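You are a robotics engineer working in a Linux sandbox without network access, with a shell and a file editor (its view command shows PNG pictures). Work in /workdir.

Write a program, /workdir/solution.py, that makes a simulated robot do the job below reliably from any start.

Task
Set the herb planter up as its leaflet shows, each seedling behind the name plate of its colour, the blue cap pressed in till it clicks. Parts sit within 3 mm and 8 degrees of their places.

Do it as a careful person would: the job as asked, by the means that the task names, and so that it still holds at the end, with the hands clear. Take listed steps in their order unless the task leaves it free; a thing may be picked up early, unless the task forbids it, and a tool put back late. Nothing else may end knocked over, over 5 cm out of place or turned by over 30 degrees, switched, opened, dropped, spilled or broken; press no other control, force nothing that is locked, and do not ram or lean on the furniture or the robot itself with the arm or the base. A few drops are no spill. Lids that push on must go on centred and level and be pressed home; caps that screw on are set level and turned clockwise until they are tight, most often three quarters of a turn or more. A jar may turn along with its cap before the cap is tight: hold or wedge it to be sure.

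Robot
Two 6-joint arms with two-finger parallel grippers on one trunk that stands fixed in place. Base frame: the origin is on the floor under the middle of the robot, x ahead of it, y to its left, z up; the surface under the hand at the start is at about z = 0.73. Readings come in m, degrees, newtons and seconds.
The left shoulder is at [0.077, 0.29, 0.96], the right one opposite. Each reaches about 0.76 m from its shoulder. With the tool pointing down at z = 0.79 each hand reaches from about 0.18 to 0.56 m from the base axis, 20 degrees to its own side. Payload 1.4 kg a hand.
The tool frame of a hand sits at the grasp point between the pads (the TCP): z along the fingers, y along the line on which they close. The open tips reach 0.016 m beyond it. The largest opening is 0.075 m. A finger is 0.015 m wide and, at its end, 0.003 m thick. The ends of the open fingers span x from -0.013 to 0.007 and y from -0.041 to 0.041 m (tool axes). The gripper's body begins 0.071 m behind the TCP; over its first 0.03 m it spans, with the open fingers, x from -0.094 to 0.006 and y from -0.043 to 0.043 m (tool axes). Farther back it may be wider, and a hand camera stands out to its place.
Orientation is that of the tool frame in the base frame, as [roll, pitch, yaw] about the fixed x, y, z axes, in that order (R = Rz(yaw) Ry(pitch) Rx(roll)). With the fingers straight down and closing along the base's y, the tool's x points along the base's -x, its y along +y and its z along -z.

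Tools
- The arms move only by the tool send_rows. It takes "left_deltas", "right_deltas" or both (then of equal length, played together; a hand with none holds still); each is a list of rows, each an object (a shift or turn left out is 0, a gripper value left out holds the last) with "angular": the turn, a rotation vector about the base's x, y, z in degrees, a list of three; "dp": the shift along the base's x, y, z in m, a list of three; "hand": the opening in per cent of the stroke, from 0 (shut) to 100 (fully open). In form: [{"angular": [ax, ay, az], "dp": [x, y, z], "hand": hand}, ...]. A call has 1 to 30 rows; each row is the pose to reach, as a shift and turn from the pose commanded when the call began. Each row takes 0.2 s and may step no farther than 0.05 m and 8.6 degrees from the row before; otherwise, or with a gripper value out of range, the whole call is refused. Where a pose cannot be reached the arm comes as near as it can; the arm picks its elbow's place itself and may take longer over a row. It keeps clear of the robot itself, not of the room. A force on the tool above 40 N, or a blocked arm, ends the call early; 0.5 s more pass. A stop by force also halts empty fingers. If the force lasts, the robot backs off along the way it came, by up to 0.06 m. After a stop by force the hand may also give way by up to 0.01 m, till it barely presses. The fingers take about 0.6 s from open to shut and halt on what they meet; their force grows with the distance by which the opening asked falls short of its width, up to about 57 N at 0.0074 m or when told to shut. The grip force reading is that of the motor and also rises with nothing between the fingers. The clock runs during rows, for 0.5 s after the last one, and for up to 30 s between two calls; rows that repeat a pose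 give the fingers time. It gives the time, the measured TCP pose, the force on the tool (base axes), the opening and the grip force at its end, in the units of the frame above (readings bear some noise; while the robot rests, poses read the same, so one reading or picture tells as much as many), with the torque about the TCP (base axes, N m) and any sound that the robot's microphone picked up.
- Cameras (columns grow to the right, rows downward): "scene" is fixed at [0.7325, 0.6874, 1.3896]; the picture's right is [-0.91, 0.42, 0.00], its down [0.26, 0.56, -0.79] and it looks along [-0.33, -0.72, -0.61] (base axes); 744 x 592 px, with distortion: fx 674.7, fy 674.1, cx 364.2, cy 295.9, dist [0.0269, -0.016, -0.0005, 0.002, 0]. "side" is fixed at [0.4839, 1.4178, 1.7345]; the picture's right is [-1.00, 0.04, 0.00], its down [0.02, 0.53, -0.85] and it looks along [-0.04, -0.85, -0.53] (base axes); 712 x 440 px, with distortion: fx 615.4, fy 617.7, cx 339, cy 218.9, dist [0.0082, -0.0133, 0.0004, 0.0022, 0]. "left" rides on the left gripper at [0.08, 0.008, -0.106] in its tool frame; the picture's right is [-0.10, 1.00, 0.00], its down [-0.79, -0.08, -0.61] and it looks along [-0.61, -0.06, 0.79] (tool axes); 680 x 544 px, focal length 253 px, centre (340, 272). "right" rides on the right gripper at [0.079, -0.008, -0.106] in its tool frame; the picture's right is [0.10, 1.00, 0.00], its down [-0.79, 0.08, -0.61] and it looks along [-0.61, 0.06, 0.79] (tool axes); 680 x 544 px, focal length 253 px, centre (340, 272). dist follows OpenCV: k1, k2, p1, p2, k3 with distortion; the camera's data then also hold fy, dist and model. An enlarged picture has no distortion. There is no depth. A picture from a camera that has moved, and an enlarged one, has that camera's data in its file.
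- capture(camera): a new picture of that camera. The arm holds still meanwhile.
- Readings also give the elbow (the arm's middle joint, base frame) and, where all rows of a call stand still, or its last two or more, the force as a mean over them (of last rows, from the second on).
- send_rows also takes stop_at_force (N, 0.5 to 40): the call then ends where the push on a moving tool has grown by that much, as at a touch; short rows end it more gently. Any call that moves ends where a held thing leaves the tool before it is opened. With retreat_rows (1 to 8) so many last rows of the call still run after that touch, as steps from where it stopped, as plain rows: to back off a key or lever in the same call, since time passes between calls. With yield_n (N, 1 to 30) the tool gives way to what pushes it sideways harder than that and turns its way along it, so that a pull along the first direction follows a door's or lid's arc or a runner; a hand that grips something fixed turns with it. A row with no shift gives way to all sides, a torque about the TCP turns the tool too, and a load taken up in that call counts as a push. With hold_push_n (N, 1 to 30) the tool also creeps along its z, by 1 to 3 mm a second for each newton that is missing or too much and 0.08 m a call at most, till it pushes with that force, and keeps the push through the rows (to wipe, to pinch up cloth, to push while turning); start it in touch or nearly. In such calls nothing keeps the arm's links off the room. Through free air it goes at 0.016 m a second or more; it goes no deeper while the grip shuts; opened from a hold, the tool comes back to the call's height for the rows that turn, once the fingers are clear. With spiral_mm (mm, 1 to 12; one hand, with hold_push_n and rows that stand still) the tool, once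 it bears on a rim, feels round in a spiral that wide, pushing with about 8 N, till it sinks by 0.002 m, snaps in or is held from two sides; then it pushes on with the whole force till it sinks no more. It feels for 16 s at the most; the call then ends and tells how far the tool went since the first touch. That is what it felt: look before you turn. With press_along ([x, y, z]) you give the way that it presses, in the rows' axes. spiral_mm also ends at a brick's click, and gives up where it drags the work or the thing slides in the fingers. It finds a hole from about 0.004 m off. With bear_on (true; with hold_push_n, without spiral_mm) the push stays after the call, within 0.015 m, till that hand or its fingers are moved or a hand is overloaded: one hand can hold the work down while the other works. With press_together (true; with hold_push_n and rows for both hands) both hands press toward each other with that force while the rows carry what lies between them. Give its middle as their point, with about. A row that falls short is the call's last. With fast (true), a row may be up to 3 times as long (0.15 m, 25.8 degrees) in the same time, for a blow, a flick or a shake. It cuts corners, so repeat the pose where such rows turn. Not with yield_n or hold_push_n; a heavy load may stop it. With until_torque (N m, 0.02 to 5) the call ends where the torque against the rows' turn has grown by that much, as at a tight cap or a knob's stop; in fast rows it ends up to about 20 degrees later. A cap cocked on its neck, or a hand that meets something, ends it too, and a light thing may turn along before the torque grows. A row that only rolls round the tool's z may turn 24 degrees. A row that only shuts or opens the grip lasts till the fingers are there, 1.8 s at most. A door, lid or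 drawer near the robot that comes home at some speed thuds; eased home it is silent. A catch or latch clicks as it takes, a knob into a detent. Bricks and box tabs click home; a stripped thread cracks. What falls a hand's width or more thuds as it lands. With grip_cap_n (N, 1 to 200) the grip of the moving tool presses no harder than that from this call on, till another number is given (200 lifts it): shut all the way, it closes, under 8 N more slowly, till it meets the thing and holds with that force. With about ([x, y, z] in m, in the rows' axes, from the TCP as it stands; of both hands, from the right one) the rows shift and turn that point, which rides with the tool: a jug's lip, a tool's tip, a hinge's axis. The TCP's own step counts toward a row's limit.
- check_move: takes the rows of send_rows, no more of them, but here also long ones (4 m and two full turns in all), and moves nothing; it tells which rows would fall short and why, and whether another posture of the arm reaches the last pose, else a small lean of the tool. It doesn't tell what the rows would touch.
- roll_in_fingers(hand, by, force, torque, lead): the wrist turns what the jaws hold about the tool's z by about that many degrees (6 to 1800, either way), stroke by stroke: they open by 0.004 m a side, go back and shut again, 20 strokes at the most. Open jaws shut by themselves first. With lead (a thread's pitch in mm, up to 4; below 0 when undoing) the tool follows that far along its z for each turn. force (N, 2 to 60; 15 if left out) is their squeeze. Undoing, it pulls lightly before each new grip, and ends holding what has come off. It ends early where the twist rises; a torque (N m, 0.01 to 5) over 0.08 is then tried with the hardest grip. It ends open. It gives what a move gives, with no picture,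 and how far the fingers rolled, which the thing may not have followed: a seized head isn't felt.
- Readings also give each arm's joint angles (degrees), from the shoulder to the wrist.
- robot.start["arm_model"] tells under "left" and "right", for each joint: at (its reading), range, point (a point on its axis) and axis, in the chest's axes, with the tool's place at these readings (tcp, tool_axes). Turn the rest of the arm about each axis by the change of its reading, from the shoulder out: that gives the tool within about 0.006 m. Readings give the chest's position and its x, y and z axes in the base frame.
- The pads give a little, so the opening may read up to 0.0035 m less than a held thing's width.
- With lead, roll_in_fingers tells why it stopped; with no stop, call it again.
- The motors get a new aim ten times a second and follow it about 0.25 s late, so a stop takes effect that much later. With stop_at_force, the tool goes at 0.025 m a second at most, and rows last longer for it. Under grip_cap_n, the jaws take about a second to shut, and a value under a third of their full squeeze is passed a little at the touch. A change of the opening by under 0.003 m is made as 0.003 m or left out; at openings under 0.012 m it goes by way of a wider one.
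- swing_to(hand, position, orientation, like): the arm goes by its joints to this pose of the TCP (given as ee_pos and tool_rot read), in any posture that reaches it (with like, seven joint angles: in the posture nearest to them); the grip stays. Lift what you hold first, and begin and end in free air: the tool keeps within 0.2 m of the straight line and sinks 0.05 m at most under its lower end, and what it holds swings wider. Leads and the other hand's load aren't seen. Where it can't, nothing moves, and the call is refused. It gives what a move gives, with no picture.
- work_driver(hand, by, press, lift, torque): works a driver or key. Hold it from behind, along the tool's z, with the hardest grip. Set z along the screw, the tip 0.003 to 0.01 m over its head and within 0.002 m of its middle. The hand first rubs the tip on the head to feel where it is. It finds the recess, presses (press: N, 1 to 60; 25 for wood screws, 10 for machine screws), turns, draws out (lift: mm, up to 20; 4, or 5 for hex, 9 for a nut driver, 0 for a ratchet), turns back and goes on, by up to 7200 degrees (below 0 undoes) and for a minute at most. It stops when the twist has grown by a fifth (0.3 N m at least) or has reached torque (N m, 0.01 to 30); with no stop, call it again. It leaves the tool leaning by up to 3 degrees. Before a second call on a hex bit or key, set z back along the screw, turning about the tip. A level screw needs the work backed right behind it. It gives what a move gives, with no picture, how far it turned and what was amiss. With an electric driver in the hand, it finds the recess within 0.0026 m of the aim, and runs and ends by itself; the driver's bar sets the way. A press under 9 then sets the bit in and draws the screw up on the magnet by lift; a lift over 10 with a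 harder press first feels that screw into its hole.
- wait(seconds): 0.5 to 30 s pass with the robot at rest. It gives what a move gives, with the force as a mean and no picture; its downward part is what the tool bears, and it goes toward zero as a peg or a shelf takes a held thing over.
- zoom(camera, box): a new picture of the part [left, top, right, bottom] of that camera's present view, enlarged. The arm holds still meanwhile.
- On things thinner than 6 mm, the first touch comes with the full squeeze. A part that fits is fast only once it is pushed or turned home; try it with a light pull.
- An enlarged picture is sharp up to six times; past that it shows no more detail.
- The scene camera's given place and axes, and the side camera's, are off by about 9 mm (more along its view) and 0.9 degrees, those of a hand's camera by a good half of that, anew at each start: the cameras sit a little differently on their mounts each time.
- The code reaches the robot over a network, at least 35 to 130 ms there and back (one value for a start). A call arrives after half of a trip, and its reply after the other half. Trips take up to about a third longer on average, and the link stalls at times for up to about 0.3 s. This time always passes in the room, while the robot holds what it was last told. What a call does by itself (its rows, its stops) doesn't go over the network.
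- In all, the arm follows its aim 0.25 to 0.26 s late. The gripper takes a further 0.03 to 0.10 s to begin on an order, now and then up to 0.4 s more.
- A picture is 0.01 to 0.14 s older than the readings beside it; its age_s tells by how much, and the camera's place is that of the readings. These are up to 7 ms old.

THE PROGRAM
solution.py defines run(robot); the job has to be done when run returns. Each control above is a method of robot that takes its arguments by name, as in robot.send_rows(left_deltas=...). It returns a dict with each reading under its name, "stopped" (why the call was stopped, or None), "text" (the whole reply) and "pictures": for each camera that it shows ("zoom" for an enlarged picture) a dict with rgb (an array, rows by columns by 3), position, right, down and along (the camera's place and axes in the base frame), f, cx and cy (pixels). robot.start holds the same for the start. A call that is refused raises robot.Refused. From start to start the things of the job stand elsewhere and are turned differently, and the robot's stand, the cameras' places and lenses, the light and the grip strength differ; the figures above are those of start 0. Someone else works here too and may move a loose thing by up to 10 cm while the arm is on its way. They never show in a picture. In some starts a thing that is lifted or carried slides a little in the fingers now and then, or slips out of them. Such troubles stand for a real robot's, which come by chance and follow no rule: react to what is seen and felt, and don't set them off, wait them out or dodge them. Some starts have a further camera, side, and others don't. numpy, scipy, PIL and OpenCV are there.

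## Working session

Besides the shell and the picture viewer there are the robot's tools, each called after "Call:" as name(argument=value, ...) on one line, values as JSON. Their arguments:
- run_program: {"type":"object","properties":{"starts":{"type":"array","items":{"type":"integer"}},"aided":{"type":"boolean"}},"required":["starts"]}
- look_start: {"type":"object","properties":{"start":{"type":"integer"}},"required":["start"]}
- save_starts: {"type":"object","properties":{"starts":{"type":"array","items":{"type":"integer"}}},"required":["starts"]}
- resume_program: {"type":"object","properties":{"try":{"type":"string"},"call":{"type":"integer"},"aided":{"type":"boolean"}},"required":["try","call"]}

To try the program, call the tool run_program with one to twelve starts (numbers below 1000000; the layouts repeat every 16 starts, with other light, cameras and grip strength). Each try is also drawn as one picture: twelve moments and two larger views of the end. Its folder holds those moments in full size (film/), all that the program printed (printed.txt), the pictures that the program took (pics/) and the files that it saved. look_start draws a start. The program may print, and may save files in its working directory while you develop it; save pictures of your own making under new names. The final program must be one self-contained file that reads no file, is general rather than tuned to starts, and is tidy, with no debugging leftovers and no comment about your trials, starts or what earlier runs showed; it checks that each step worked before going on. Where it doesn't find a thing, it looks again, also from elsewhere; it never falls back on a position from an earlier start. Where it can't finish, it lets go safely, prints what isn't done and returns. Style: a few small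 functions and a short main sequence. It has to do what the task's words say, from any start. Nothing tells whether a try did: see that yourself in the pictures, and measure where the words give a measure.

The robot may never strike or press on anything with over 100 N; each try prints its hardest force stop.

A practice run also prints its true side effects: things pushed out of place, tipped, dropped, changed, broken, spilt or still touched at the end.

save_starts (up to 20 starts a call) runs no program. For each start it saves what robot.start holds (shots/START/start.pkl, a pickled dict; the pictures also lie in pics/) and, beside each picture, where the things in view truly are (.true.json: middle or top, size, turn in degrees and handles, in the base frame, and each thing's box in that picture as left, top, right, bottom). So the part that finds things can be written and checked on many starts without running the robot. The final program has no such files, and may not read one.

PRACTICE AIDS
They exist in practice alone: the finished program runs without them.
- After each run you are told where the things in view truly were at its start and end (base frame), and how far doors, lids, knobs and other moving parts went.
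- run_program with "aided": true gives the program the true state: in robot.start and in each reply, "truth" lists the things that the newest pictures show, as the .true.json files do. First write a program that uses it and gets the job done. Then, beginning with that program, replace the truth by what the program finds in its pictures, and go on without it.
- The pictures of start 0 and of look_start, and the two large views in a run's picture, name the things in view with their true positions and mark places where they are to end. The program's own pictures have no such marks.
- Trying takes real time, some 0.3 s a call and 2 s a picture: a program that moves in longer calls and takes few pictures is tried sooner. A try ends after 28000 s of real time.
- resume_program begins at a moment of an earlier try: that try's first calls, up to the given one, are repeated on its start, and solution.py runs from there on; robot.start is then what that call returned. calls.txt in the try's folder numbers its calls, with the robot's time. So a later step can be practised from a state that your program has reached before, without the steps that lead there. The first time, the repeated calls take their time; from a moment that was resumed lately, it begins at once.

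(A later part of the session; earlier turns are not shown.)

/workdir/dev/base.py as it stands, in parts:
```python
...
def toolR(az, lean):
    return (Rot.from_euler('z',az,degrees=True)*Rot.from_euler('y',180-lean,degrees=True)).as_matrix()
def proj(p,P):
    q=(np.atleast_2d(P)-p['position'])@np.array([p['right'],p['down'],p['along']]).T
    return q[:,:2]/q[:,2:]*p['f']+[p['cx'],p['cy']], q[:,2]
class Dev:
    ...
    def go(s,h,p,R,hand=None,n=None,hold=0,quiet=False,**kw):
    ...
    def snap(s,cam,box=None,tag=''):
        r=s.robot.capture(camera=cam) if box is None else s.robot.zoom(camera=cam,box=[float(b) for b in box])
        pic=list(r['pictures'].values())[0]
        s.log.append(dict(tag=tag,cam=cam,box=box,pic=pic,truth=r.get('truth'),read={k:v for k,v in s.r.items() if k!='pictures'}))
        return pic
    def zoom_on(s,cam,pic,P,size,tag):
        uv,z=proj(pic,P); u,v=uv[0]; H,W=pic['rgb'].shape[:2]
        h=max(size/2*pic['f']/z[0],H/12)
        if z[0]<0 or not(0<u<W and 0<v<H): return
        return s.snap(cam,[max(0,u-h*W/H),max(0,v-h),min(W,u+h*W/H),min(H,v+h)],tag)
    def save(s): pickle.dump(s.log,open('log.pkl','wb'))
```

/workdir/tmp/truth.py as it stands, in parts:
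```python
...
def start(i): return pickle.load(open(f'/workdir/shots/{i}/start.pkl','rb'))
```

View /workdir/tmp/a.png

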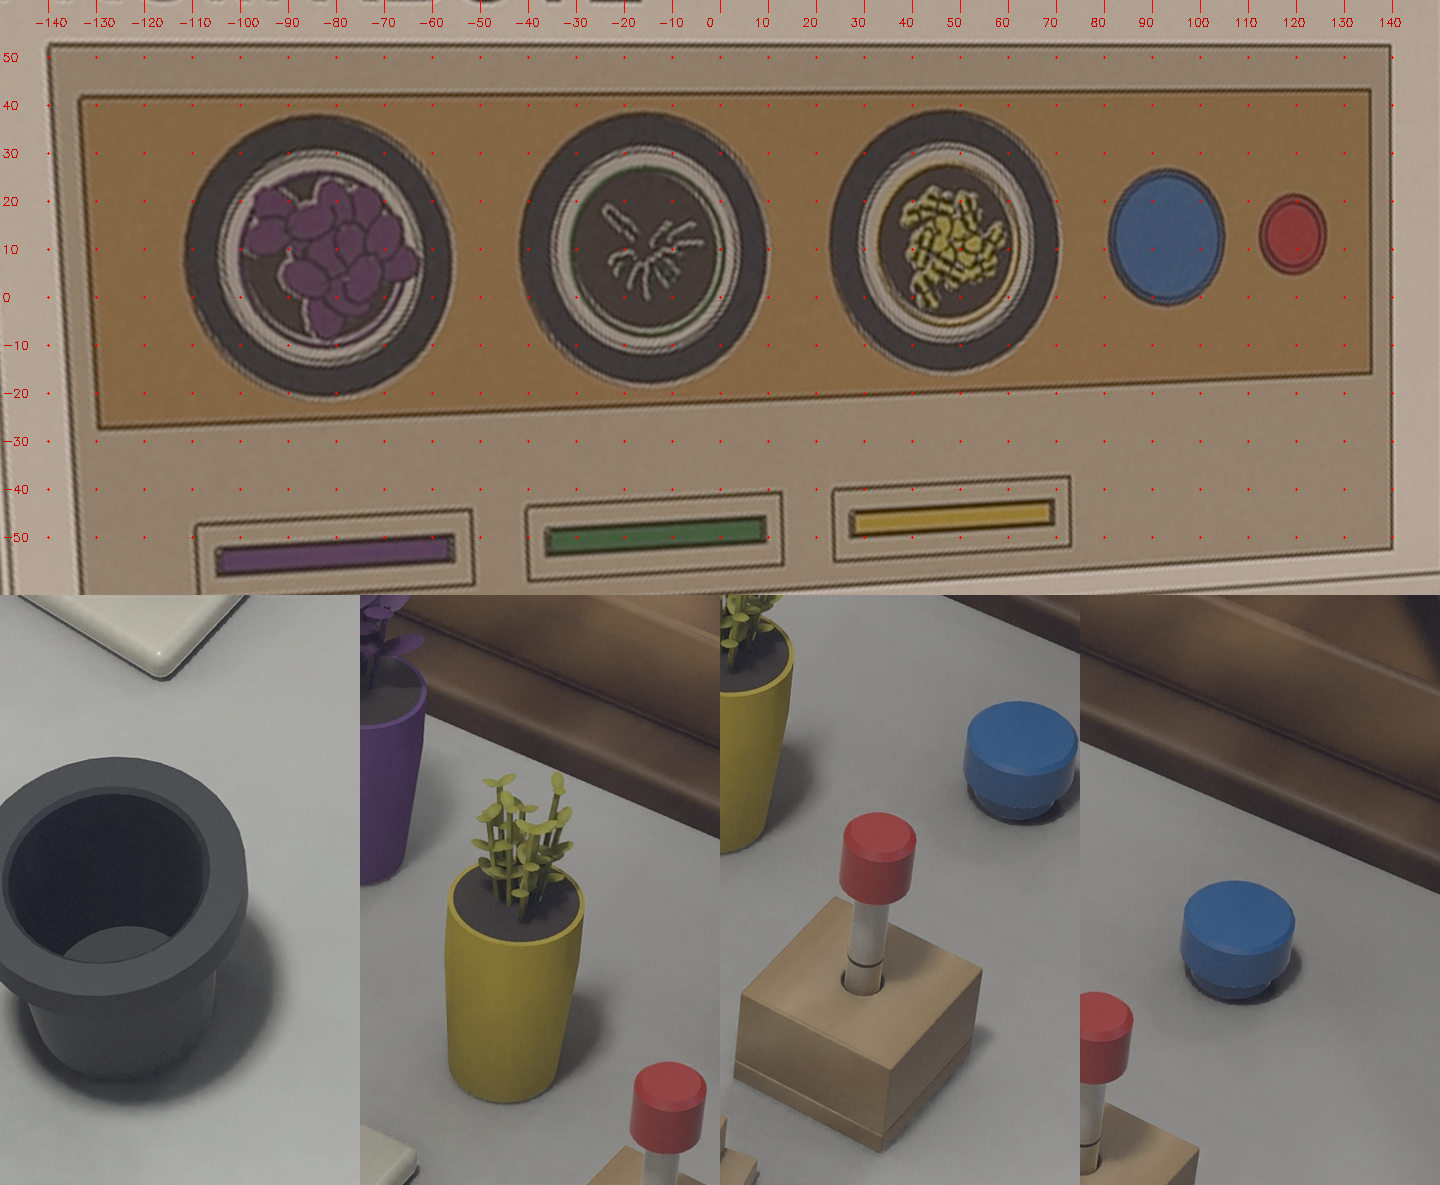

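```bash
cd /workdir; python3 - <<'E'
import cv2,numpy as np
H=cv2.getPerspectiveTransform(np.float32([(80,97),(1370,90),(1372,373),(98,429)]),np.float32([(-135,29),(135,29),(135,-29),(-135,-29)]))
f=lambda *p: np.round(cv2.perspectiveTransform(np.float32([p]),H)[0],1).tolist()
print('base',f((48,44),(1391,44),(1392,548)))
print('cup1',f((185,258),(456,258)),'cup2',f((520,250),(771,250)),'cup3',f((830,243),(1061,243)))
print('cap',f((1108,237),(1225,237)),'dip',f((1258,234),(1327,234)))
print('slot3 outer',f((833,490),(1070,476),(1071,546),(835,561)),'inner',f((850,511),(1054,499),(1055,524),(851,537)))
print('slot2 outer',f((526,506),(782,491),(784,565),(529,580)),'inner',f((545,529),(766,516),(767,542),(546,557)))
print('slot1',f((196,524),(472,509)), 'inner',f((216,548),(455,535),(455,562),(218,577)))
E
```

```text
base [[-140.1999969482422, 38.099998474121094], [140.3000030517578, 38.29999923706055], [139.6999969482422, -65.69999694824219]]
cup1 [[-117.5999984741211, 0.6000000238418579], [-66.30000305175781, -0.6000000238418579]] cup2 [[-53.599998474121094, 0.6000000238418579], [-2.200000047683716, -0.5]] cup3 [[10.399999618530273, 0.5], [61.400001525878906, -0.6000000238418579]]
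cap [[72.19999694824219, 0.30000001192092896], [99.5999984741211, -0.20000000298023224]] dip [[107.5, 0.20000000298023224], [124.19999694824219, -0.10000000149011612]]
slot3 outer [[9.600000381469727, -47.099998474121094], [62.5, -46.900001525878906], [62.400001525878906, -61.0], [9.600000381469727, -60.900001525878906]] inner [[13.100000381469727, -51.29999923706055], [58.70000076293945, -51.29999923706055], [58.79999923706055, -56.29999923706055], [13.199999809265137, -56.400001525878906]]
slot2 outer [[-54.400001525878906, -46.79999923706055], [-1.399999976158142, -46.70000076293945], [-1.399999976158142, -61.0], [-54.400001525878906, -60.70000076293945]] inner [[-50.79999923706055, -51.29999923706055], [-4.900000095367432, -51.29999923706055], [-4.900000095367432, -56.400001525878906], [-50.79999923706055, -56.599998474121094]]
slot1 [[-118.0, -46.79999923706055], [-65.19999694824219, -46.79999923706055]] inner [[-114.5, -51.29999923706055], [-68.69999694824219, -51.5], [-68.9000015258789, -56.5], [-114.4000015258789, -56.599998474121094]]
```

```bash
cd /workdir
cat > dev/vis.py <<'E'
import numpy as np, cv2
from scipy.spatial.transform import Rotation as Rot
def pose(p=(0,0,0), R=np.eye(3)):
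    T=np.eye(4); T[:3,:3]=R; T[:3,3]=p; return T
def turn(v): return cv2.Rodrigues(np.radians(np.array(v,float)))[0]
def twist(x): return pose(x[:3],turn(x[3:6]))
def flat(x,y,yaw=0,z=730.): return pose((x,y,z),turn((0,0,yaw)))
def inv(T): return pose(-T[:3,:3].T@T[:3,3],T[:3,:3].T)
def put(T,P): return P@T[:3,:3].T+T[:3,3]
class View:
    def __init__(s,pic):
        rgb=pic['rgb']; s.f=pic['f']; s.c=np.array([pic['cx'],pic['cy']])-.5
        if 'dist' in pic:
            K=np.array([[s.f,0,s.c[0]],[0,pic['fy'],s.c[1]],[0,0,1]]); K2=K.copy(); K2[1,1]=s.f
            rgb=cv2.undistort(rgb,K,np.array(pic['dist']),None,K2)
        s.rgb=rgb
        u,_,vt=np.linalg.svd(np.array([pic['right'],pic['down'],pic['along']]).T)
        s.T=pose(np.array(pic['position'])*1000,u@vt)
        s.img=np.log(cv2.GaussianBlur(rgb.astype(np.float32),(0,0),.8)+25)
    def pix(s,Q): return Q[...,:2]/np.maximum(Q[...,2:],1)*s.f+s.c
def box_dist(P,lo,hi,r=0):
    lo,hi=np.array(lo,float),np.array(hi,float)
    q=np.abs(P-(lo+hi)/2)-(hi-lo)/2
    if r:
        a=q[...,:2]+r
        q=np.stack([np.linalg.norm(np.maximum(a,0),axis=-1)+np.minimum(a.max(-1),0)-r,q[...,2]],-1)
    return np.linalg.norm(np.maximum(q,0),axis=-1)+np.minimum(q.max(-1),0)
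def line(a,b,n):
    a,b=np.array(a,float),np.array(b,float); t=(np.arange(n)+.5)[:,None]/n
    return np.hstack([a+t*(b-a),np.tile((b-a)/np.linalg.norm(b-a),(n,1))])
def ring(r,z,x=0,n=32):
    a=np.arange(n)*2*np.pi/n; c,s=np.cos(a),np.sin(a)
    return np.stack([x+r*c,r*s,z+0*a,-s,c,0*a],1)
def rect(x0,x1,y0,y1,z,nx,ny,cut=0):
    return np.vstack([line((x0+cut,y,z),(x1-cut,y,z),nx) for y in(y0,y1)]+[line((x,y0+cut,z),(x,y1-cut,z),ny) for x in(x0,x1)])
def posts(x0,x1,y0,y1,z0,z1,n):
    return np.vstack([line((x,y,z0),(x,y,z1),n) for x in(x0,x1) for y in(y0,y1)])
def flank(eye,r0,z0,r1,z1,n):
    k=(r1-r0)/(z1-z0); d=np.hypot(*eye[:2]); a=np.arctan2(eye[1],eye[0])
    b=np.arccos(np.clip((r0+k*(eye[2]-z0))/d,-1,1))
    return np.vstack([line((r0*np.cos(t),r0*np.sin(t),z0),(r1*np.cos(t),r1*np.sin(t),z1),n) for t in(a-b,a+b)])
def lathe_dist(P,prof):
    r=np.hypot(P[...,0],P[...,1]); z=P[...,2]; prof=np.array(prof,float)
    return np.maximum(r-np.interp(z,prof[:,1],prof[:,0]),np.maximum(prof[0,1]-z,z-prof[-1,1]))
STEPS=np.concatenate([[1,2,3],np.arange(4.5,40,2),np.arange(41,120,3.)])
def visible(P,eye,dist):
    d=eye-P; L=np.linalg.norm(d,axis=1,keepdims=True)
    Q=P[:,None]+(d/L)[:,None]*np.minimum(STEPS,L-5)[:,:,None]
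    return dist(Q).min(1)>-.25
def search(view,uv,nrm,reach):
    s=np.arange(-reach-1,reach+1.01,.5); tan=nrm[:,::-1]*[1,-1]; prof=0
    for k in(-2,-1,0,1,2):
        g=(uv[:,None]+s[:,None]*nrm[:,None]+k*1.2*tan[:,None]).astype(np.float32)
        prof=prof+cv2.remap(view.img,g[...,0],g[...,1],cv2.INTER_CUBIC,borderMode=cv2.BORDER_REPLICATE)/5
    g=np.linalg.norm(prof[:,2:]-prof[:,:-2],axis=2); s=s[1:-1]
    peak=(g[:,1:-1]>=g[:,2:])&(g[:,1:-1]>g[:,:-2])
    sc=peak*np.sqrt(np.minimum(g[:,1:-1],.25))*np.exp(-.5*(s[1:-1]/reach)**2*2)
    i=sc.argmax(1)+1; r=np.arange(len(i)); a,b,c=g[r,i-1],g[r,i],g[r,i+1]
    off=s[i]+.5*np.clip(.5*(a-c)/np.minimum(a-2*b+c,-1e-9),-.5,.5)
    return off,np.clip((b-.02)/.06,0,1)*(sc.max(1)>0)
def fit(items,sigma,reaches=(8,5,3,2,2),x=None,noise=.5):
    """items: (view, fn(x)->(T cam<-obj, shape)); shape.edges(eye), shape.dist(P)."""
    sigma=np.array(sigma,float); x=np.zeros(len(sigma)) if x is None else x.copy()
    def pts(view,fn,x):
        T,shape=fn(x); eye=inv(T)[:3,3]; E=shape.edges(eye); Q=put(T,E[:,:3])
        return view.pix(Q),E,Q,T,eye,shape
    for reach in reaches:
        rows=[]
        for view,fn in items:
            uv,E,Q,T,eye,shape=pts(view,fn,x)
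            tan=view.pix(Q+.5*E[:,3:]@T[:3,:3].T)-uv; L=np.linalg.norm(tan,axis=1)
            H,W=view.rgb.shape[:2]
            ok=(Q[:,2]>20)&(uv>4).all(1)&(uv<[W-5,H-5]).all(1)&(L>.1*view.f/np.maximum(Q[:,2],1))
            if hasattr(view,'mask') and ok.any(): ok[ok]=~view.mask[uv[ok,1].astype(int),uv[ok,0].astype(int)]
            if ok.any(): ok[ok]=visible(E[ok,:3],eye,shape.dist)
            if not ok.any(): rows.append(None); continue
            nrm=(tan[ok]/L[ok,None])[:,::-1]*[1,-1]
            off,w=search(view,uv[ok],nrm,reach)
            J=np.zeros((ok.sum(),len(x)))
            for k in getattr(fn,'uses',range(len(x))):
                h=np.zeros(len(x)); h[k]=.01
                J[:,k]=((pts(view,fn,x+h)[0][ok]-uv[ok])*nrm).sum(1)/.01
            rows.append((J,off,w,uv[ok],nrm,ok))
        J,off,w=(np.concatenate([r[k] for r in rows if r]) for k in range(3))
        dx=np.zeros(len(x))
        for it in range(6):
            ww=w/(1+((off-J@dx)/(reach/(2+it*.4)))**2)**2/max(noise,reach/4)**2
            A=J.T@(J*ww[:,None])+np.diag(sigma**-2)
            dx=np.linalg.solve(A,J.T@(ww*off)-x/sigma**2)
        x+=dx
    return x,np.linalg.inv(A),rows
def draw(view,rows,gain=.7,scale=1):
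    im=(255*(view.rgb[:,:,::-1]/255.)**gain).astype(np.uint8); im=cv2.resize(im,None,fx=scale,fy=scale,interpolation=cv2.INTER_CUBIC)
    for r in rows:
        if r is None: continue
        for u,o,w in zip(r[3],r[1],r[2]):
            cv2.circle(im,tuple(np.int32(((u+.5)*scale-.5)*8)),10,(0,255,0) if abs(o)<1 and w>.2 else (0,0,255),-1,cv2.LINE_AA,3)
    return im
E
cat > dev/geo.py <<'E'
from vis import *
class Par:
    def __init__(s,**k): s.__dict__.update(s.G); s.__dict__.update(k)
class Trough(Par):
    G=dict(bx=140,by0=-66,by1=38,bz=6,wx=133,wy=27,t=4,wz=62,sy=-54,sx=23,sw=2.8,ox=26.5,ow=7,sz=16,sx0=-28)
    def dist(s,P):
        d=np.maximum(box_dist(P,(-s.wx,-s.wy,0),(s.wx,s.wy,s.wz-.3),6),-box_dist(P,(s.t-s.wx,s.t-s.wy,s.bz),(s.wx-s.t,s.wy-s.t,99)))
        d=np.minimum(d,box_dist(P,(-s.bx+.3,s.by0+.3,0),(s.bx-.3,s.by1-.3,s.bz-.3)))
        Q=P.copy(); Q[...,0]-=s.sx0+64*np.clip(np.round((Q[...,0]-s.sx0)/64),-1,1); Q[...,1]-=s.sy
        return np.minimum(d,np.maximum(box_dist(Q,(-s.ox,-s.ow,0),(s.ox,s.ow,s.sz)),-box_dist(Q,(-s.sx,-s.sw,s.bz),(s.sx,s.sw,99))))
    def edges(s,eye):
        E=[rect(-s.bx,s.bx,s.by0,s.by1,z,24,10,5) for z in(0,s.bz)]
        E+=[rect(-s.wx,s.wx,-s.wy,s.wy,z,24,6,8) for z in(s.bz,s.wz)]+[rect(s.t-s.wx,s.wx-s.t,s.t-s.wy,s.wy-s.t,s.wz,24,6,6)]
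        for x in(s.sx0-64,s.sx0,s.sx0+64):
            E+=[rect(x-s.sx,x+s.sx,s.sy-s.sw,s.sy+s.sw,s.sz,10,3,1)]+[rect(x-s.ox,x+s.ox,s.sy-s.ow,s.sy+s.ow,z,8,3,1.5) for z in(s.bz,s.sz)]
        return np.vstack(E)
class Lid(Par):
    G=dict(lx=135,ly=29,z0=6,z1=16,r1=20.5,r2=10,r3=4.5,x0=-28,pitch=64,x2=86,x3=116,ux=128,uy=22)
    def holes(s): return [(s.x0-s.pitch,s.r1),(s.x0,s.r1),(s.x0+s.pitch,s.r1),(s.x2,s.r2),(s.x3,s.r3)]
    def dist(s,P):
        d=box_dist(P,(-s.lx,-s.ly,s.z0),(s.lx,s.ly,s.z1))
        for x,r in s.holes(): d=np.maximum(d,r-np.hypot(P[...,0]-x,P[...,1]))
        return d
    def edges(s,eye):
        E=[rect(-s.lx,s.lx,-s.ly,s.ly,z,24,8,1) for z in(s.z0,s.z1)]+[posts(-s.lx,s.lx,-s.ly,s.ly,s.z0,s.z1,3)]
        return np.vstack(E+[ring(r,z,x,24) for x,r in s.holes() for z in(s.z0,s.z1)])
class Lathe(Par):
    def dist(s,P): return lathe_dist(P,s.prof())
    def edges(s,eye):
        p=s.prof()
        return np.vstack([ring(r,z) for r,z in s.rings()]+[flank(eye,*p[i],*p[i+1],n) for i,n in s.flanks])
class Cup(Lathe):
    G=dict(r0=17,r1=19.5,z1=20,z2=34,R=25.5,H=44,ri=18)
    flanks=[(0,6),(1,6),(3,5)]
    def prof(s): return [(s.r0,0),(s.r1,s.z1),(s.r1,s.z2),(s.R,s.z2+.01),(s.R,s.H)]
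    def rings(s): return [(s.r0,0),(s.R,s.z2),(s.R,s.H),(s.ri,s.H)]
class Pot(Lathe):
    G=dict(r0=13,z1=30,R=16,H=50)
    flanks=[(0,10),(1,8)]
    def prof(s): return [(s.r0,0),(s.R,s.z1),(s.R,s.H)]
    def rings(s): return [(s.r0,0),(s.R,s.H)]
class Cap(Lathe):
    G=dict(r0=8.5,z0=3,r1=10,z1=9,R=13.5,z2=19,rt=12.5,H=20)
    flanks=[(0,3),(1,4),(3,6)]
    def prof(s): return [(s.r0,0),(s.r1,s.z0),(s.r1,s.z1),(s.R,s.z1+.01),(s.R,s.z2),(s.rt,s.H)]
    def rings(s): return [(s.r0,0),(s.R,s.z1),(s.R,s.z2),(s.rt,s.H)]
class Stick(Lathe):
    G=dict(r=3.8,z1=54,R=8,z2=66.5,rt=6.5,H=68)
    flanks=[(0,16),(2,6)]
    def prof(s): return [(s.r,0),(s.r,s.z1),(s.R,s.z1+.01),(s.R,s.z2),(s.rt,s.H)]
    def rings(s): return [(s.R,s.z1),(s.R,s.z2),(s.rt,s.H)]
class Plate(Par):
    G=dict(hx=22,hy=2,H=36)
    def dist(s,P): return box_dist(P,(-s.hx,-s.hy,0),(s.hx,s.hy,s.H))
    def edges(s,eye): return np.vstack([rect(-s.hx,s.hx,-s.hy,s.hy,z,12,2,.3) for z in(0,s.H)]+[posts(-s.hx,s.hx,-s.hy,s.hy,0,s.H,10)])
def shift_search(view,T,shape,span=60,step=1):
    """image shift of best oriented-gradient agreement -> corrected T"""
    eye=inv(T)[:3,3]; E=shape.edges(eye); E=E[visible(E[:,:3],eye,shape.dist)]
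    Q=put(T,E[:,:3]); uv=view.pix(Q); tan=view.pix(Q+.5*E[:,3:]@T[:3,:3].T)-uv
    b=np.round(np.arctan2(tan[:,1],tan[:,0])/np.pi*8).astype(int)%8
    gx,gy=(cv2.Sobel(cv2.GaussianBlur(view.img,(0,0),1.2),-1,*k)/8 for k in((1,0),(0,1)))
    H,W=gx.shape[:2]; S=np.zeros((2*span+1,2*span+1))
    for k in range(8):
        a=k*np.pi/8; n=np.linalg.norm(-np.sin(a)*gx+np.cos(a)*gy,axis=2); t=np.linalg.norm(np.cos(a)*gx+np.sin(a)*gy,axis=2)
        m=np.pad(cv2.GaussianBlur(np.clip(n-t,0,.04),(0,0),1.5),2*span)
        for u,v in np.round(uv[b==k]).astype(int):
            if -span<=u<W+span and -span<=v<H+span: S+=m[v+span:v+3*span+1,u+span:u+3*span+1]
    dv,du=np.array(np.unravel_index(S.argmax(),S.shape))-span
    T=T.copy(); T[:2,3]+=np.array([du,dv])*np.median(Q[:,2])/view.f
    return T,S.max()/len(uv)
E
cat > dev/exp.py <<'E'
from base import *
sys.path.insert(0,'/workdir/tmp')
def cyl(h,az,r,z): return np.array([.06+r*np.cos(np.radians(az)),(.3 if h=='left' else -.3)+r*np.sin(np.radians(az)),z])
def run(robot):
    d=Dev(robot)
    T={}
    for t in robot.start['truth']: T.setdefault(t['name'],[]).append(t)
    for h,s in(('right',-1),('left',1)):
        for az in(-15*s,20*s): d.go(h,cyl(h,az,.3,1.03),toolR(az,0),quiet=True)
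    pic=d.snap('scene',tag='all')
    tr=np.array([.464,-.026,.761]); a=np.radians(-135)
    d.zoom_on('scene',pic,tr,.27,'planter trough')
    for k in(-.08,.08): d.zoom_on('scene',pic,tr+k*np.array([np.cos(a),np.sin(a),0]),.14,'planter trough')
    def look(h,name,az,lean,back,up,size,k=0):
        P=np.array(T[name][k]['centre']); R=toolR(az,lean)
        p=P-back*np.array([np.cos(np.radians(az)),np.sin(np.radians(az)),0]); p[2]=up
        if np.linalg.norm(d.pose(h)[0][:2]-p[:2])>.08:
            d.go(h,[*d.pose(h)[0][:2],.93],d.pose(h)[1],quiet=True); d.go(h,[*p[:2],.93],R,quiet=True)
        r=d.go(h,p,R,quiet=True)
        if r['stopped']: print(name,r['stopped'])
        pic=d.snap(h,tag='wide'); d.zoom_on(h,pic,P,size,name)
    for lean,back,up in((0,-.02,.86),(25,0,.84),(40,0.02,.83)):
        look('left','growing cup',-15,lean,back+.02,up,.1,int(np.argmin([t['centre'][0] for t in T['growing cup']])))
    for az in (-45,-20,-70):
        T['tr']=[dict(centre=[.464,-.026,.76])]
        look('left','tr',az,10,.02,.87,.15)
    for az in (15,-15):
        d.go('left',cyl('left',-az,.3,1.03),toolR(-az,0),quiet=True)
    for lean,back,up in((10,-.02,.85),(35,0,.84),(45,0.01,.83)):
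        look('right','chives seedling',10,lean,back,up,.12)
    for lean,back,up in((0,-.02,.84),(20,-.03,.85)):
        look('right','filler cap',45,lean,back,up,.06)
    for lean,back,up in((0,-.02,.86),(25,0,.85),(40,0.0,.85)):
        look('right','dipstick',55,lean,back,up,.1)
    for az in (0,25,45):
        look('right','planter lid',az,20,.04,.88,.16)
    d.save()
E
```

```text
(no output)
```

Call:
run_program(starts=[15], aided=true)

```text
start 15: the program ran to its end; ended at 58 s after 73 calls; force stops 0; side effects: none; picture: runs/005_start15/film.png
truly, at the start (base frame, m): planter lid middle [0.593, -0.086, 0.738], turned -144.0 degrees; growing cup middle [0.541, 0.181, 0.752], turned 42.0 degrees; basil seedling middle [0.32, -0.205, 0.772], turned -107.0 degrees; basil name plate middle [0.355, 0.014, 0.754], turned -126.0 degrees; growing cup middle [0.773, 0.079, 0.752], turned -21.0 degrees; chives seedling middle [0.388, -0.218, 0.772], turned 148.0 degrees; chives name plate middle [0.442, 0.136, 0.754], turned -126.0 degrees; growing cup middle [0.606, 0.213, 0.752], turned 44.0 degrees; thyme seedling middle [0.301, -0.119, 0.772], turned -156.0 degrees; thyme name plate middle [0.398, 0.075, 0.754], turned -126.0 degrees; dipstick middle [0.288, -0.032, 0.77], turned -137.0 degrees; filler cap middle [0.225, -0.115, 0.74], turned -26.0 degrees; dipstick block middle [0.288, -0.032, 0.744], turned -137.0 degrees; planter trough middle [0.464, -0.026, 0.761], turned -135.0 degrees; label rack middle [0.398, 0.075, 0.738], turned -126.0 degrees; wooden tray middle [0.17, -0.339, 0.747], turned -135.0 degrees
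truly, at the end (base frame, m): planter lid middle [0.593, -0.086, 0.738], turned -144.0 degrees; growing cup middle [0.541, 0.181, 0.752], turned 42.0 degrees; basil seedling middle [0.32, -0.205, 0.772], turned -107.0 degrees; basil name plate middle [0.355, 0.014, 0.754], turned -126.0 degrees; growing cup middle [0.773, 0.079, 0.752], turned -21.0 degrees; chives seedling middle [0.388, -0.218, 0.772], turned 148.0 degrees; chives name plate middle [0.442, 0.136, 0.754], turned -126.0 degrees; growing cup middle [0.606, 0.213, 0.752], turned 44.0 degrees; thyme seedling middle [0.301, -0.119, 0.772], turned -156.0 degrees; thyme name plate middle [0.398, 0.075, 0.754], turned -126.0 degrees; dipstick middle [0.288, -0.032, 0.77], turned -137.0 degrees; filler cap middle [0.225, -0.115, 0.74], turned -26.0 degrees; planter trough middle [0.464, -0.026, 0.761], turned -135.0 degrees; planter leaflet middle [0.741, -0.226, 0.863], turned -126.0 degrees; label rack middle [0.398, 0.075, 0.738], turned -126.0 degrees; dipstick block middle [0.288, -0.032, 0.744], turned -137.0 degrees
```

```bash
cd /workdir; rm -f tmp/a.png; cat runs/005_start15/printed.txt; python3 - <<'E'
import pickle,cv2,numpy as np
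L=pickle.load(open('runs/005_start15/log.pkl','rb'))
print([(i,l['tag']) for i,l in enumerate(L) if l['tag']!='wide'])
sel=[]
for tag,k in (('growing cup',2),('chives seedling',2),('filler cap',1),('dipstick',2),('tr',0),('planter lid',1)):
    im=[l for l in L if l['tag']==tag][k]['pic']['rgb'][::-1,::-1,::-1]
    im=(255*(im/255.)**.6).astype(np.uint8)
    sel.append(cv2.resize(im,(500,400),interpolation=cv2.INTER_AREA))
cv2.imwrite('tmp/a.png',np.vstack([np.hstack(sel[:3]),np.hstack(sel[3:])])); print('ok')
E
```

```text
[(0, 'all'), (1, 'planter trough'), (2, 'planter trough'), (3, 'planter trough'), (5, 'growing cup'), (7, 'growing cup'), (9, 'growing cup'), (11, 'tr'), (13, 'tr'), (15, 'tr'), (17, 'chives seedling'), (19, 'chives seedling'), (21, 'chives seedling'), (23, 'filler cap'), (25, 'filler cap'), (27, 'dipstick'), (29, 'dipstick'), (31, 'dipstick'), (33, 'planter lid'), (35, 'planter lid'), (37, 'planter lid')]
ok
```

View /workdir/tmp/a.png

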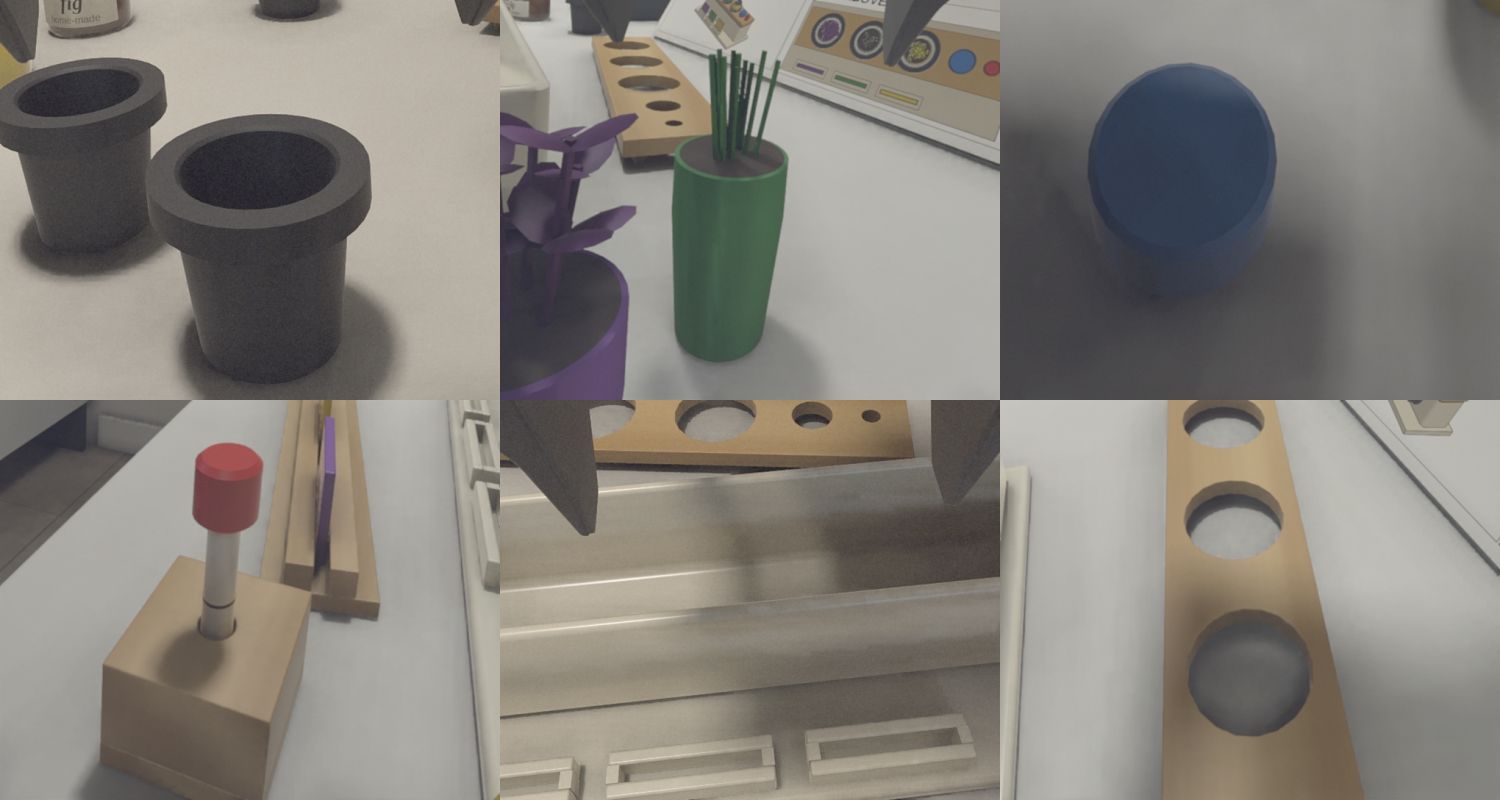

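```bash
cd /workdir; cat > tmp/fitgeo.py <<'E'
import sys,pickle; sys.path[:0]=['dev','tmp']
from geo import *
import json
def load(run):
    L=pickle.load(open(f'runs/{run}/log.pkl','rb')); T=L[0]['truth']; return L,T
def collect(runs,tags,names,z=730,off=0):
    out=[]
    for run in runs:
        L,T=load(run)
        T=T+([dict(name='planter trough',centre=[.464,-.026,.761],yaw=-135)] if '15' in run else [])
        for l in L:
            if l['tag'] in tags:
                v=View(l['pic']); best=None
                for t in T:
                    if t['name'] in names and (len(names)==1 or t['name']==l['tag']):
                        W=flat(t['centre'][0]*1000,t['centre'][1]*1000,t['yaw'],z)@pose((0,off,0))
                        uv=v.pix(put(inv(v.T),np.array(t['centre'])*1000)); e=np.linalg.norm(uv-[350,280])
                        if best is None or e<best[0]: best=e,W
                if best: out.append((v,inv(v.T)@best[1],l['cam']))
    return out
def solve(cls,data,fixed,out,sel=None,span=130):
    keys=[k for k in cls.G if k not in fixed]; n=len(keys); items=[]; sig=[1.]*n
    good=[]
    for i,(v,T,cam) in enumerate(data):
        if sel is not None and i not in sel: continue
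        s=[3,3,10,1,1,1] if cam=='scene' else [5,5,8,4,4,4]
        best=None
        for sc in ((1,) if cam=='scene' else (.92,1,1.08)):
            T1=T.copy(); T1[:3,3]*=sc
            r=shift_search(v,T1,cls(),span)
            if best is None or r[1]>best[1]: best=r
        T=best[0]
        f=lambda x,T=T:(pose(x[:3])@T@pose(R=turn(x[3:])),cls())
        x,_,rows=fit([(v,f)],s,(16,12,8,6,4)); q=np.mean((np.abs(rows[0][1])<2)&(rows[0][2]>.2))
        print(i,cam,round(q,2),end='; ')
        if q>.4: good.append((v,f(x)[0],s))
    for i,(v,T,s) in enumerate(good):
        def f(x,T=T,k=n+6*i): return pose(x[k:k+3])@T@pose(R=turn(x[k+3:k+6])),cls(**{a:cls.G[a]+x[j] for j,a in enumerate(keys)})
        f.uses=list(range(n))+list(range(n+6*i,n+6*i+6)); items.append((v,f)); sig+=s
    x,C,rows=fit(items,sig,(10,8,6,5,4,3,2,2))
    print('\n',cls.__name__,{a:round(float(cls.G[a]+x[j]),2) for j,a in enumerate(keys)})
    ims=[cv2.resize(draw(v,[r],.6),(500,400),interpolation=cv2.INTER_AREA) for (v,_),r in zip(items,rows)]
    pickle.dump([draw(v,[r],.6) for (v,_),r in zip(items,rows)],open(f'tmp/{out}.pkl','wb'))
R=['004_start4','004_start13','004_start14','004_start15','005_start15']
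if __name__=='__main__':
  for w in sys.argv[1:]:
    if w=='cup': solve(Cup,collect(R,['growing cup'],['growing cup']),['H','z1'],w)
    if w=='pot': n=['basil seedling','chives seedling','thyme seedling']; solve(Pot,collect(R,n,n),['R'],w)
    if w=='cap': solve(Cap,collect(R,['filler cap'],['filler cap']),['R'],w)
    if w=='stick': solve(Stick,collect(R,['dipstick'],['dipstick'],736),['H'],w)
    if w=='lid': solve(Lid,collect(R,['planter lid'],['planter lid']),['lx','z1','ux','uy'],w)
    if w=='trough': solve(Trough,collect(['005_start15'],['planter trough','tr'],['planter trough'],off=14),['bx','by1'],w)
E
time python3 tmp/fitgeo.py cup pot cap stick lid trough
```

```text
0 scene 0.78; 1 scene 0.74; 2 scene 0.76; 3 scene 0.77; 4 scene 0.81; 5 scene 0.68; 6 scene 0.82; 7 scene 0.8; 8 scene 0.75; 9 scene 0.76; 10 scene 0.72; 11 scene 0.76; 12 left 0.8; 13 left 0.68; 14 left 0.68; 
 Cup {'r0': 17.35, 'r1': 19.2, 'z2': 36.59, 'R': 25.78, 'ri': 18.1}
0 scene 0.87; 1 scene 0.87; 2 scene 0.93; 3 scene 0.69; 4 scene 0.64; 5 scene 0.81; 6 scene 0.92; 7 scene 0.84; 8 scene 0.92; 9 scene 0.78; 10 scene 0.81; 11 scene 0.95; 12 right 0.93; 13 right 0.81; 14 right 0.64; 
 Pot {'r0': 13.0, 'z1': 36.65, 'H': 52.32}
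0 scene 0.83; 1 scene 0.7; 2 scene 0.97; 3 scene 0.85; 4 right 0.91; 5 right 0.69; 
 Cap {'r0': 9.35, 'z0': 1.27, 'r1': 10.23, 'z1': 8.02, 'z2': 18.74, 'rt': 12.32, 'H': 19.99}
0 scene 0.84; 1 scene 0.87; 2 scene 0.9; 3 scene 0.89; 4 right 0.85; 5 right 0.86; 6 right 0.85; 
 Stick {'r': 3.96, 'z1': 53.51, 'R': 7.91, 'z2': 66.44, 'rt': 6.43}
0 scene 0.88; 1 scene 0.73; 2 scene 0.74; 3 scene 0.79; 4 scene 0.67; 5 scene 0.7; 6 scene 0.81; 7 scene 0.59; 8 scene 0.75; 9 scene 0.88; 10 scene 0.54; 11 scene 0.66; 12 right 0.6; 13 right 0.62; 14 right 0.74; 
 Lid {'ly': 28.97, 'z0': 7.38, 'r1': 21.22, 'r2': 10.46, 'r3': 4.73, 'x0': -28.01, 'pitch': 64.06, 'x2': 86.11, 'x3': 116.09}
0 scene 0.78; 1 scene 0.9; 2 scene 0.46; 3 left 0.74; 4 left 0.77; 5 left 0.65; 
 Trough {'by0': -65.57, 'bz': 4.67, 'wx': 132.34, 'wy': 26.39, 't': 4.26, 'wz': 61.59, 'sy': -53.34, 'sx': 22.67, 'sw': 2.62, 'ox': 26.3, 'ow': 6.84, 'sz': 14.72, 'sx0': -27.46}
real	0m25.333s
user	0m27.898s
sys	0m0.627s
```

```bash
cd /workdir; python3 - <<'E'
import re
s=open('dev/geo.py').read()
s=s.replace("dict(r0=17,r1=19.5,z1=20,z2=34,R=25.5,H=44,ri=18)","dict(r0=17.3,r1=19.2,z1=20,z2=36.3,R=25.7,H=44,ri=18)")
s=s.replace("dict(r0=13,z1=30,R=16,H=50)","dict(r0=13,z1=36.5,R=16,H=52)")
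s=s.replace("dict(r0=8.5,z0=3,r1=10,z1=9,R=13.5,z2=19,rt=12.5,H=20)","dict(r0=9.3,z0=2,r1=10.2,z1=8,R=13.5,z2=18.8,rt=12.3,H=20)")
s=s.replace("dict(r=3.8,z1=54,R=8,z2=66.5,rt=6.5,H=68)","dict(r=4,z1=54,R=8,z2=66.5,rt=6.5,H=68)")
s=s.replace("z0=6,z1=16,r1=20.5,r2=10,r3=4.5","z0=8,z1=16,r1=21.2,r2=10.5,r3=4.8")
s=s.replace("bz=6,wx=133,wy=27,t=4,wz=62,sy=-54,sx=23,sw=2.8,ox=26.5,ow=7,sz=16","bz=5,wx=133,wy=27,t=4,wz=62,sy=-54,sx=22.8,sw=2.6,ox=26.5,ow=7,sz=15")
open('dev/geo.py','w').write(s)
E
python3 tmp/fitgeo.py cup lid trough | grep '{'; python3 - <<'E'
import pickle,cv2,numpy as np
g=lambda n,i: cv2.resize(pickle.load(open(f'tmp/{n}.pkl','rb'))[i],(744,590))
cv2.imwrite('tmp/a.png',np.vstack([np.hstack([g('trough',1),g('trough',4)]),np.hstack([g('lid',4),g('cup',14)])])); print('ok')
E
```

```text
 Cup {'r0': 17.43, 'r1': 19.25, 'z2': 36.59, 'R': 25.86, 'ri': 18.15}
 Lid {'ly': 28.96, 'z0': 7.39, 'r1': 21.22, 'r2': 10.46, 'r3': 4.73, 'x0': -28.01, 'pitch': 64.06, 'x2': 86.1, 'x3': 116.08}
 Trough {'by0': -65.71, 'bz': 4.6, 'wx': 132.56, 'wy': 26.47, 't': 4.26, 'wz': 61.4, 'sy': -53.46, 'sx': 22.66, 'sw': 2.61, 'ox': 26.43, 'ow': 6.84, 'sz': 14.61, 'sx0': -27.9}
ok
```

View /workdir/tmp/a.png

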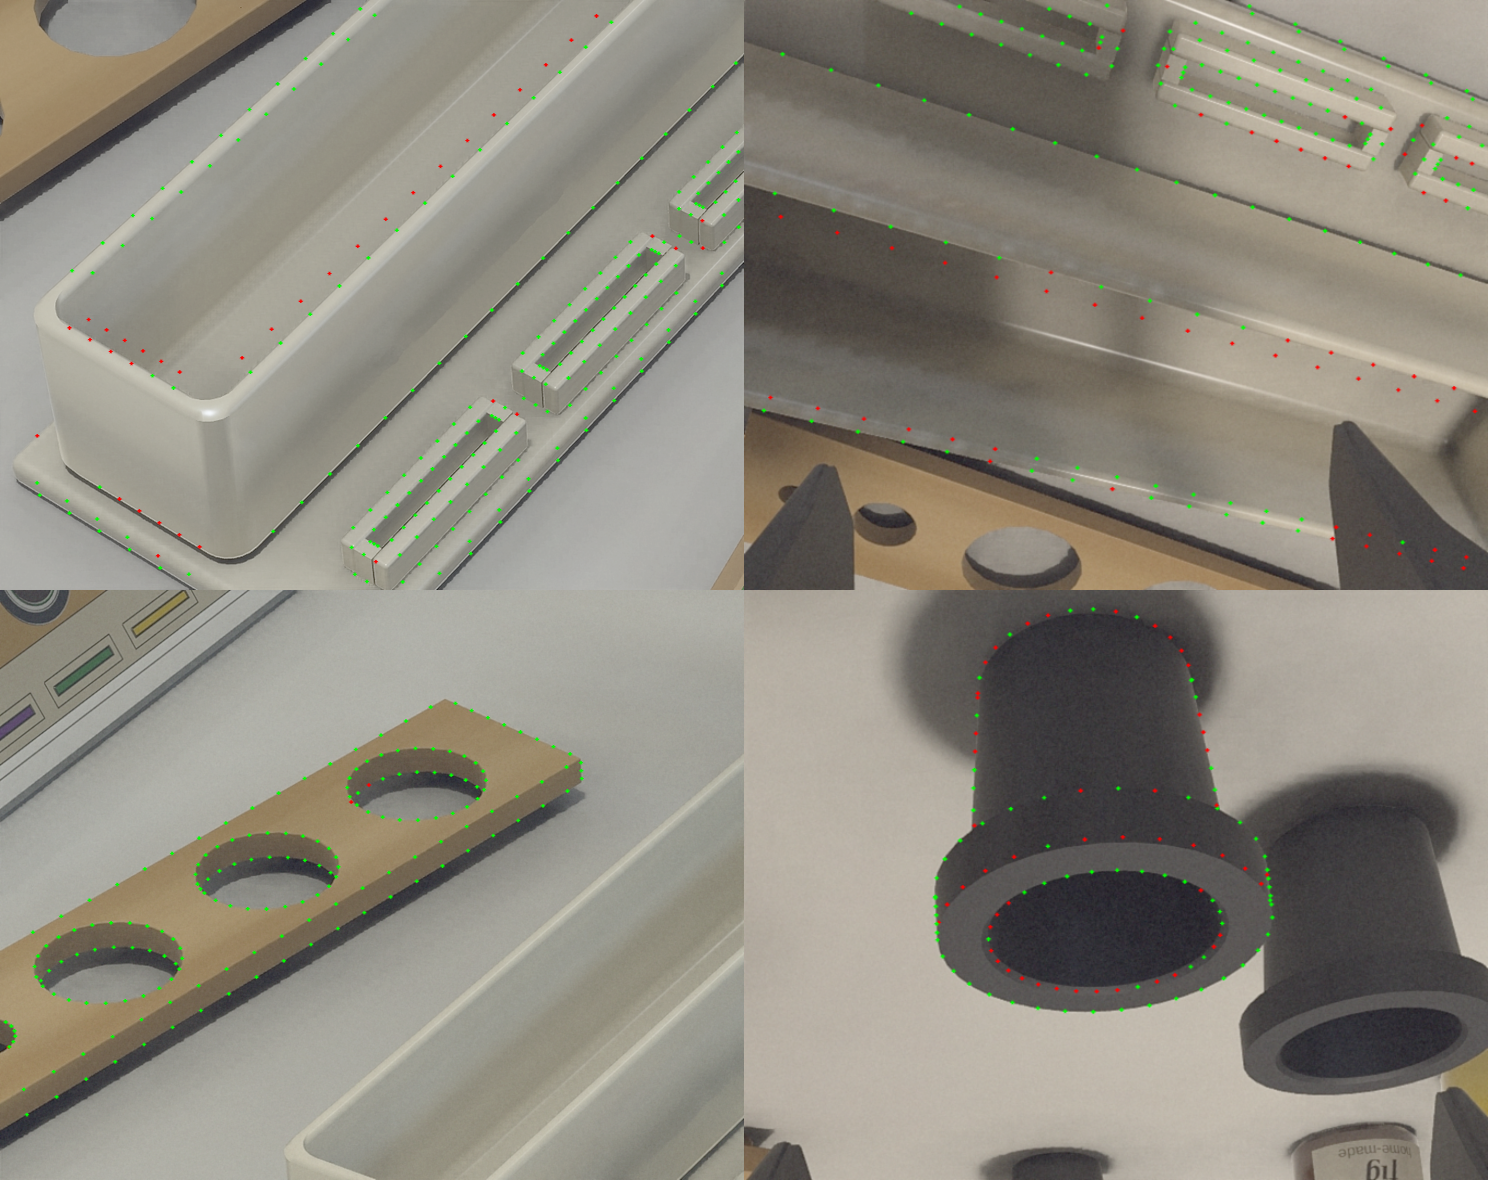

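```bash
cd /workdir
cat > dev/exp.py <<'E'
from base import *
def run(robot):
    d=Dev(robot)
    d.go('right',[.33,-.2,.98],toolR(10,0),quiet=True)
    d.go('left',[.40,.15,.97],toolR(-20,0),quiet=True)
    for h in('left','right'):
        for o in(100,60,30,0):
            d.go(h,*d.pose(h),hand=o,hold=3,quiet=True); print(h,o,d.r[h+'_finger_gap'],d.r[h+'_grasp_force'])
            d.snap(h,tag='fw'); d.snap(h,[240,190,440,350],tag='fz')
    for az,o in((45,100),(-45,100),(-45,0),(-110,0)):
        d.go('left',[.42,.15,.88],toolR(az,0),hand=o,hold=3,quiet=True)
        pic=d.snap('scene',tag='s'); d.zoom_on('scene',pic,[.42,.15,.95],.26,'hand')
    d.save()
E
```

```text
(no output)
```

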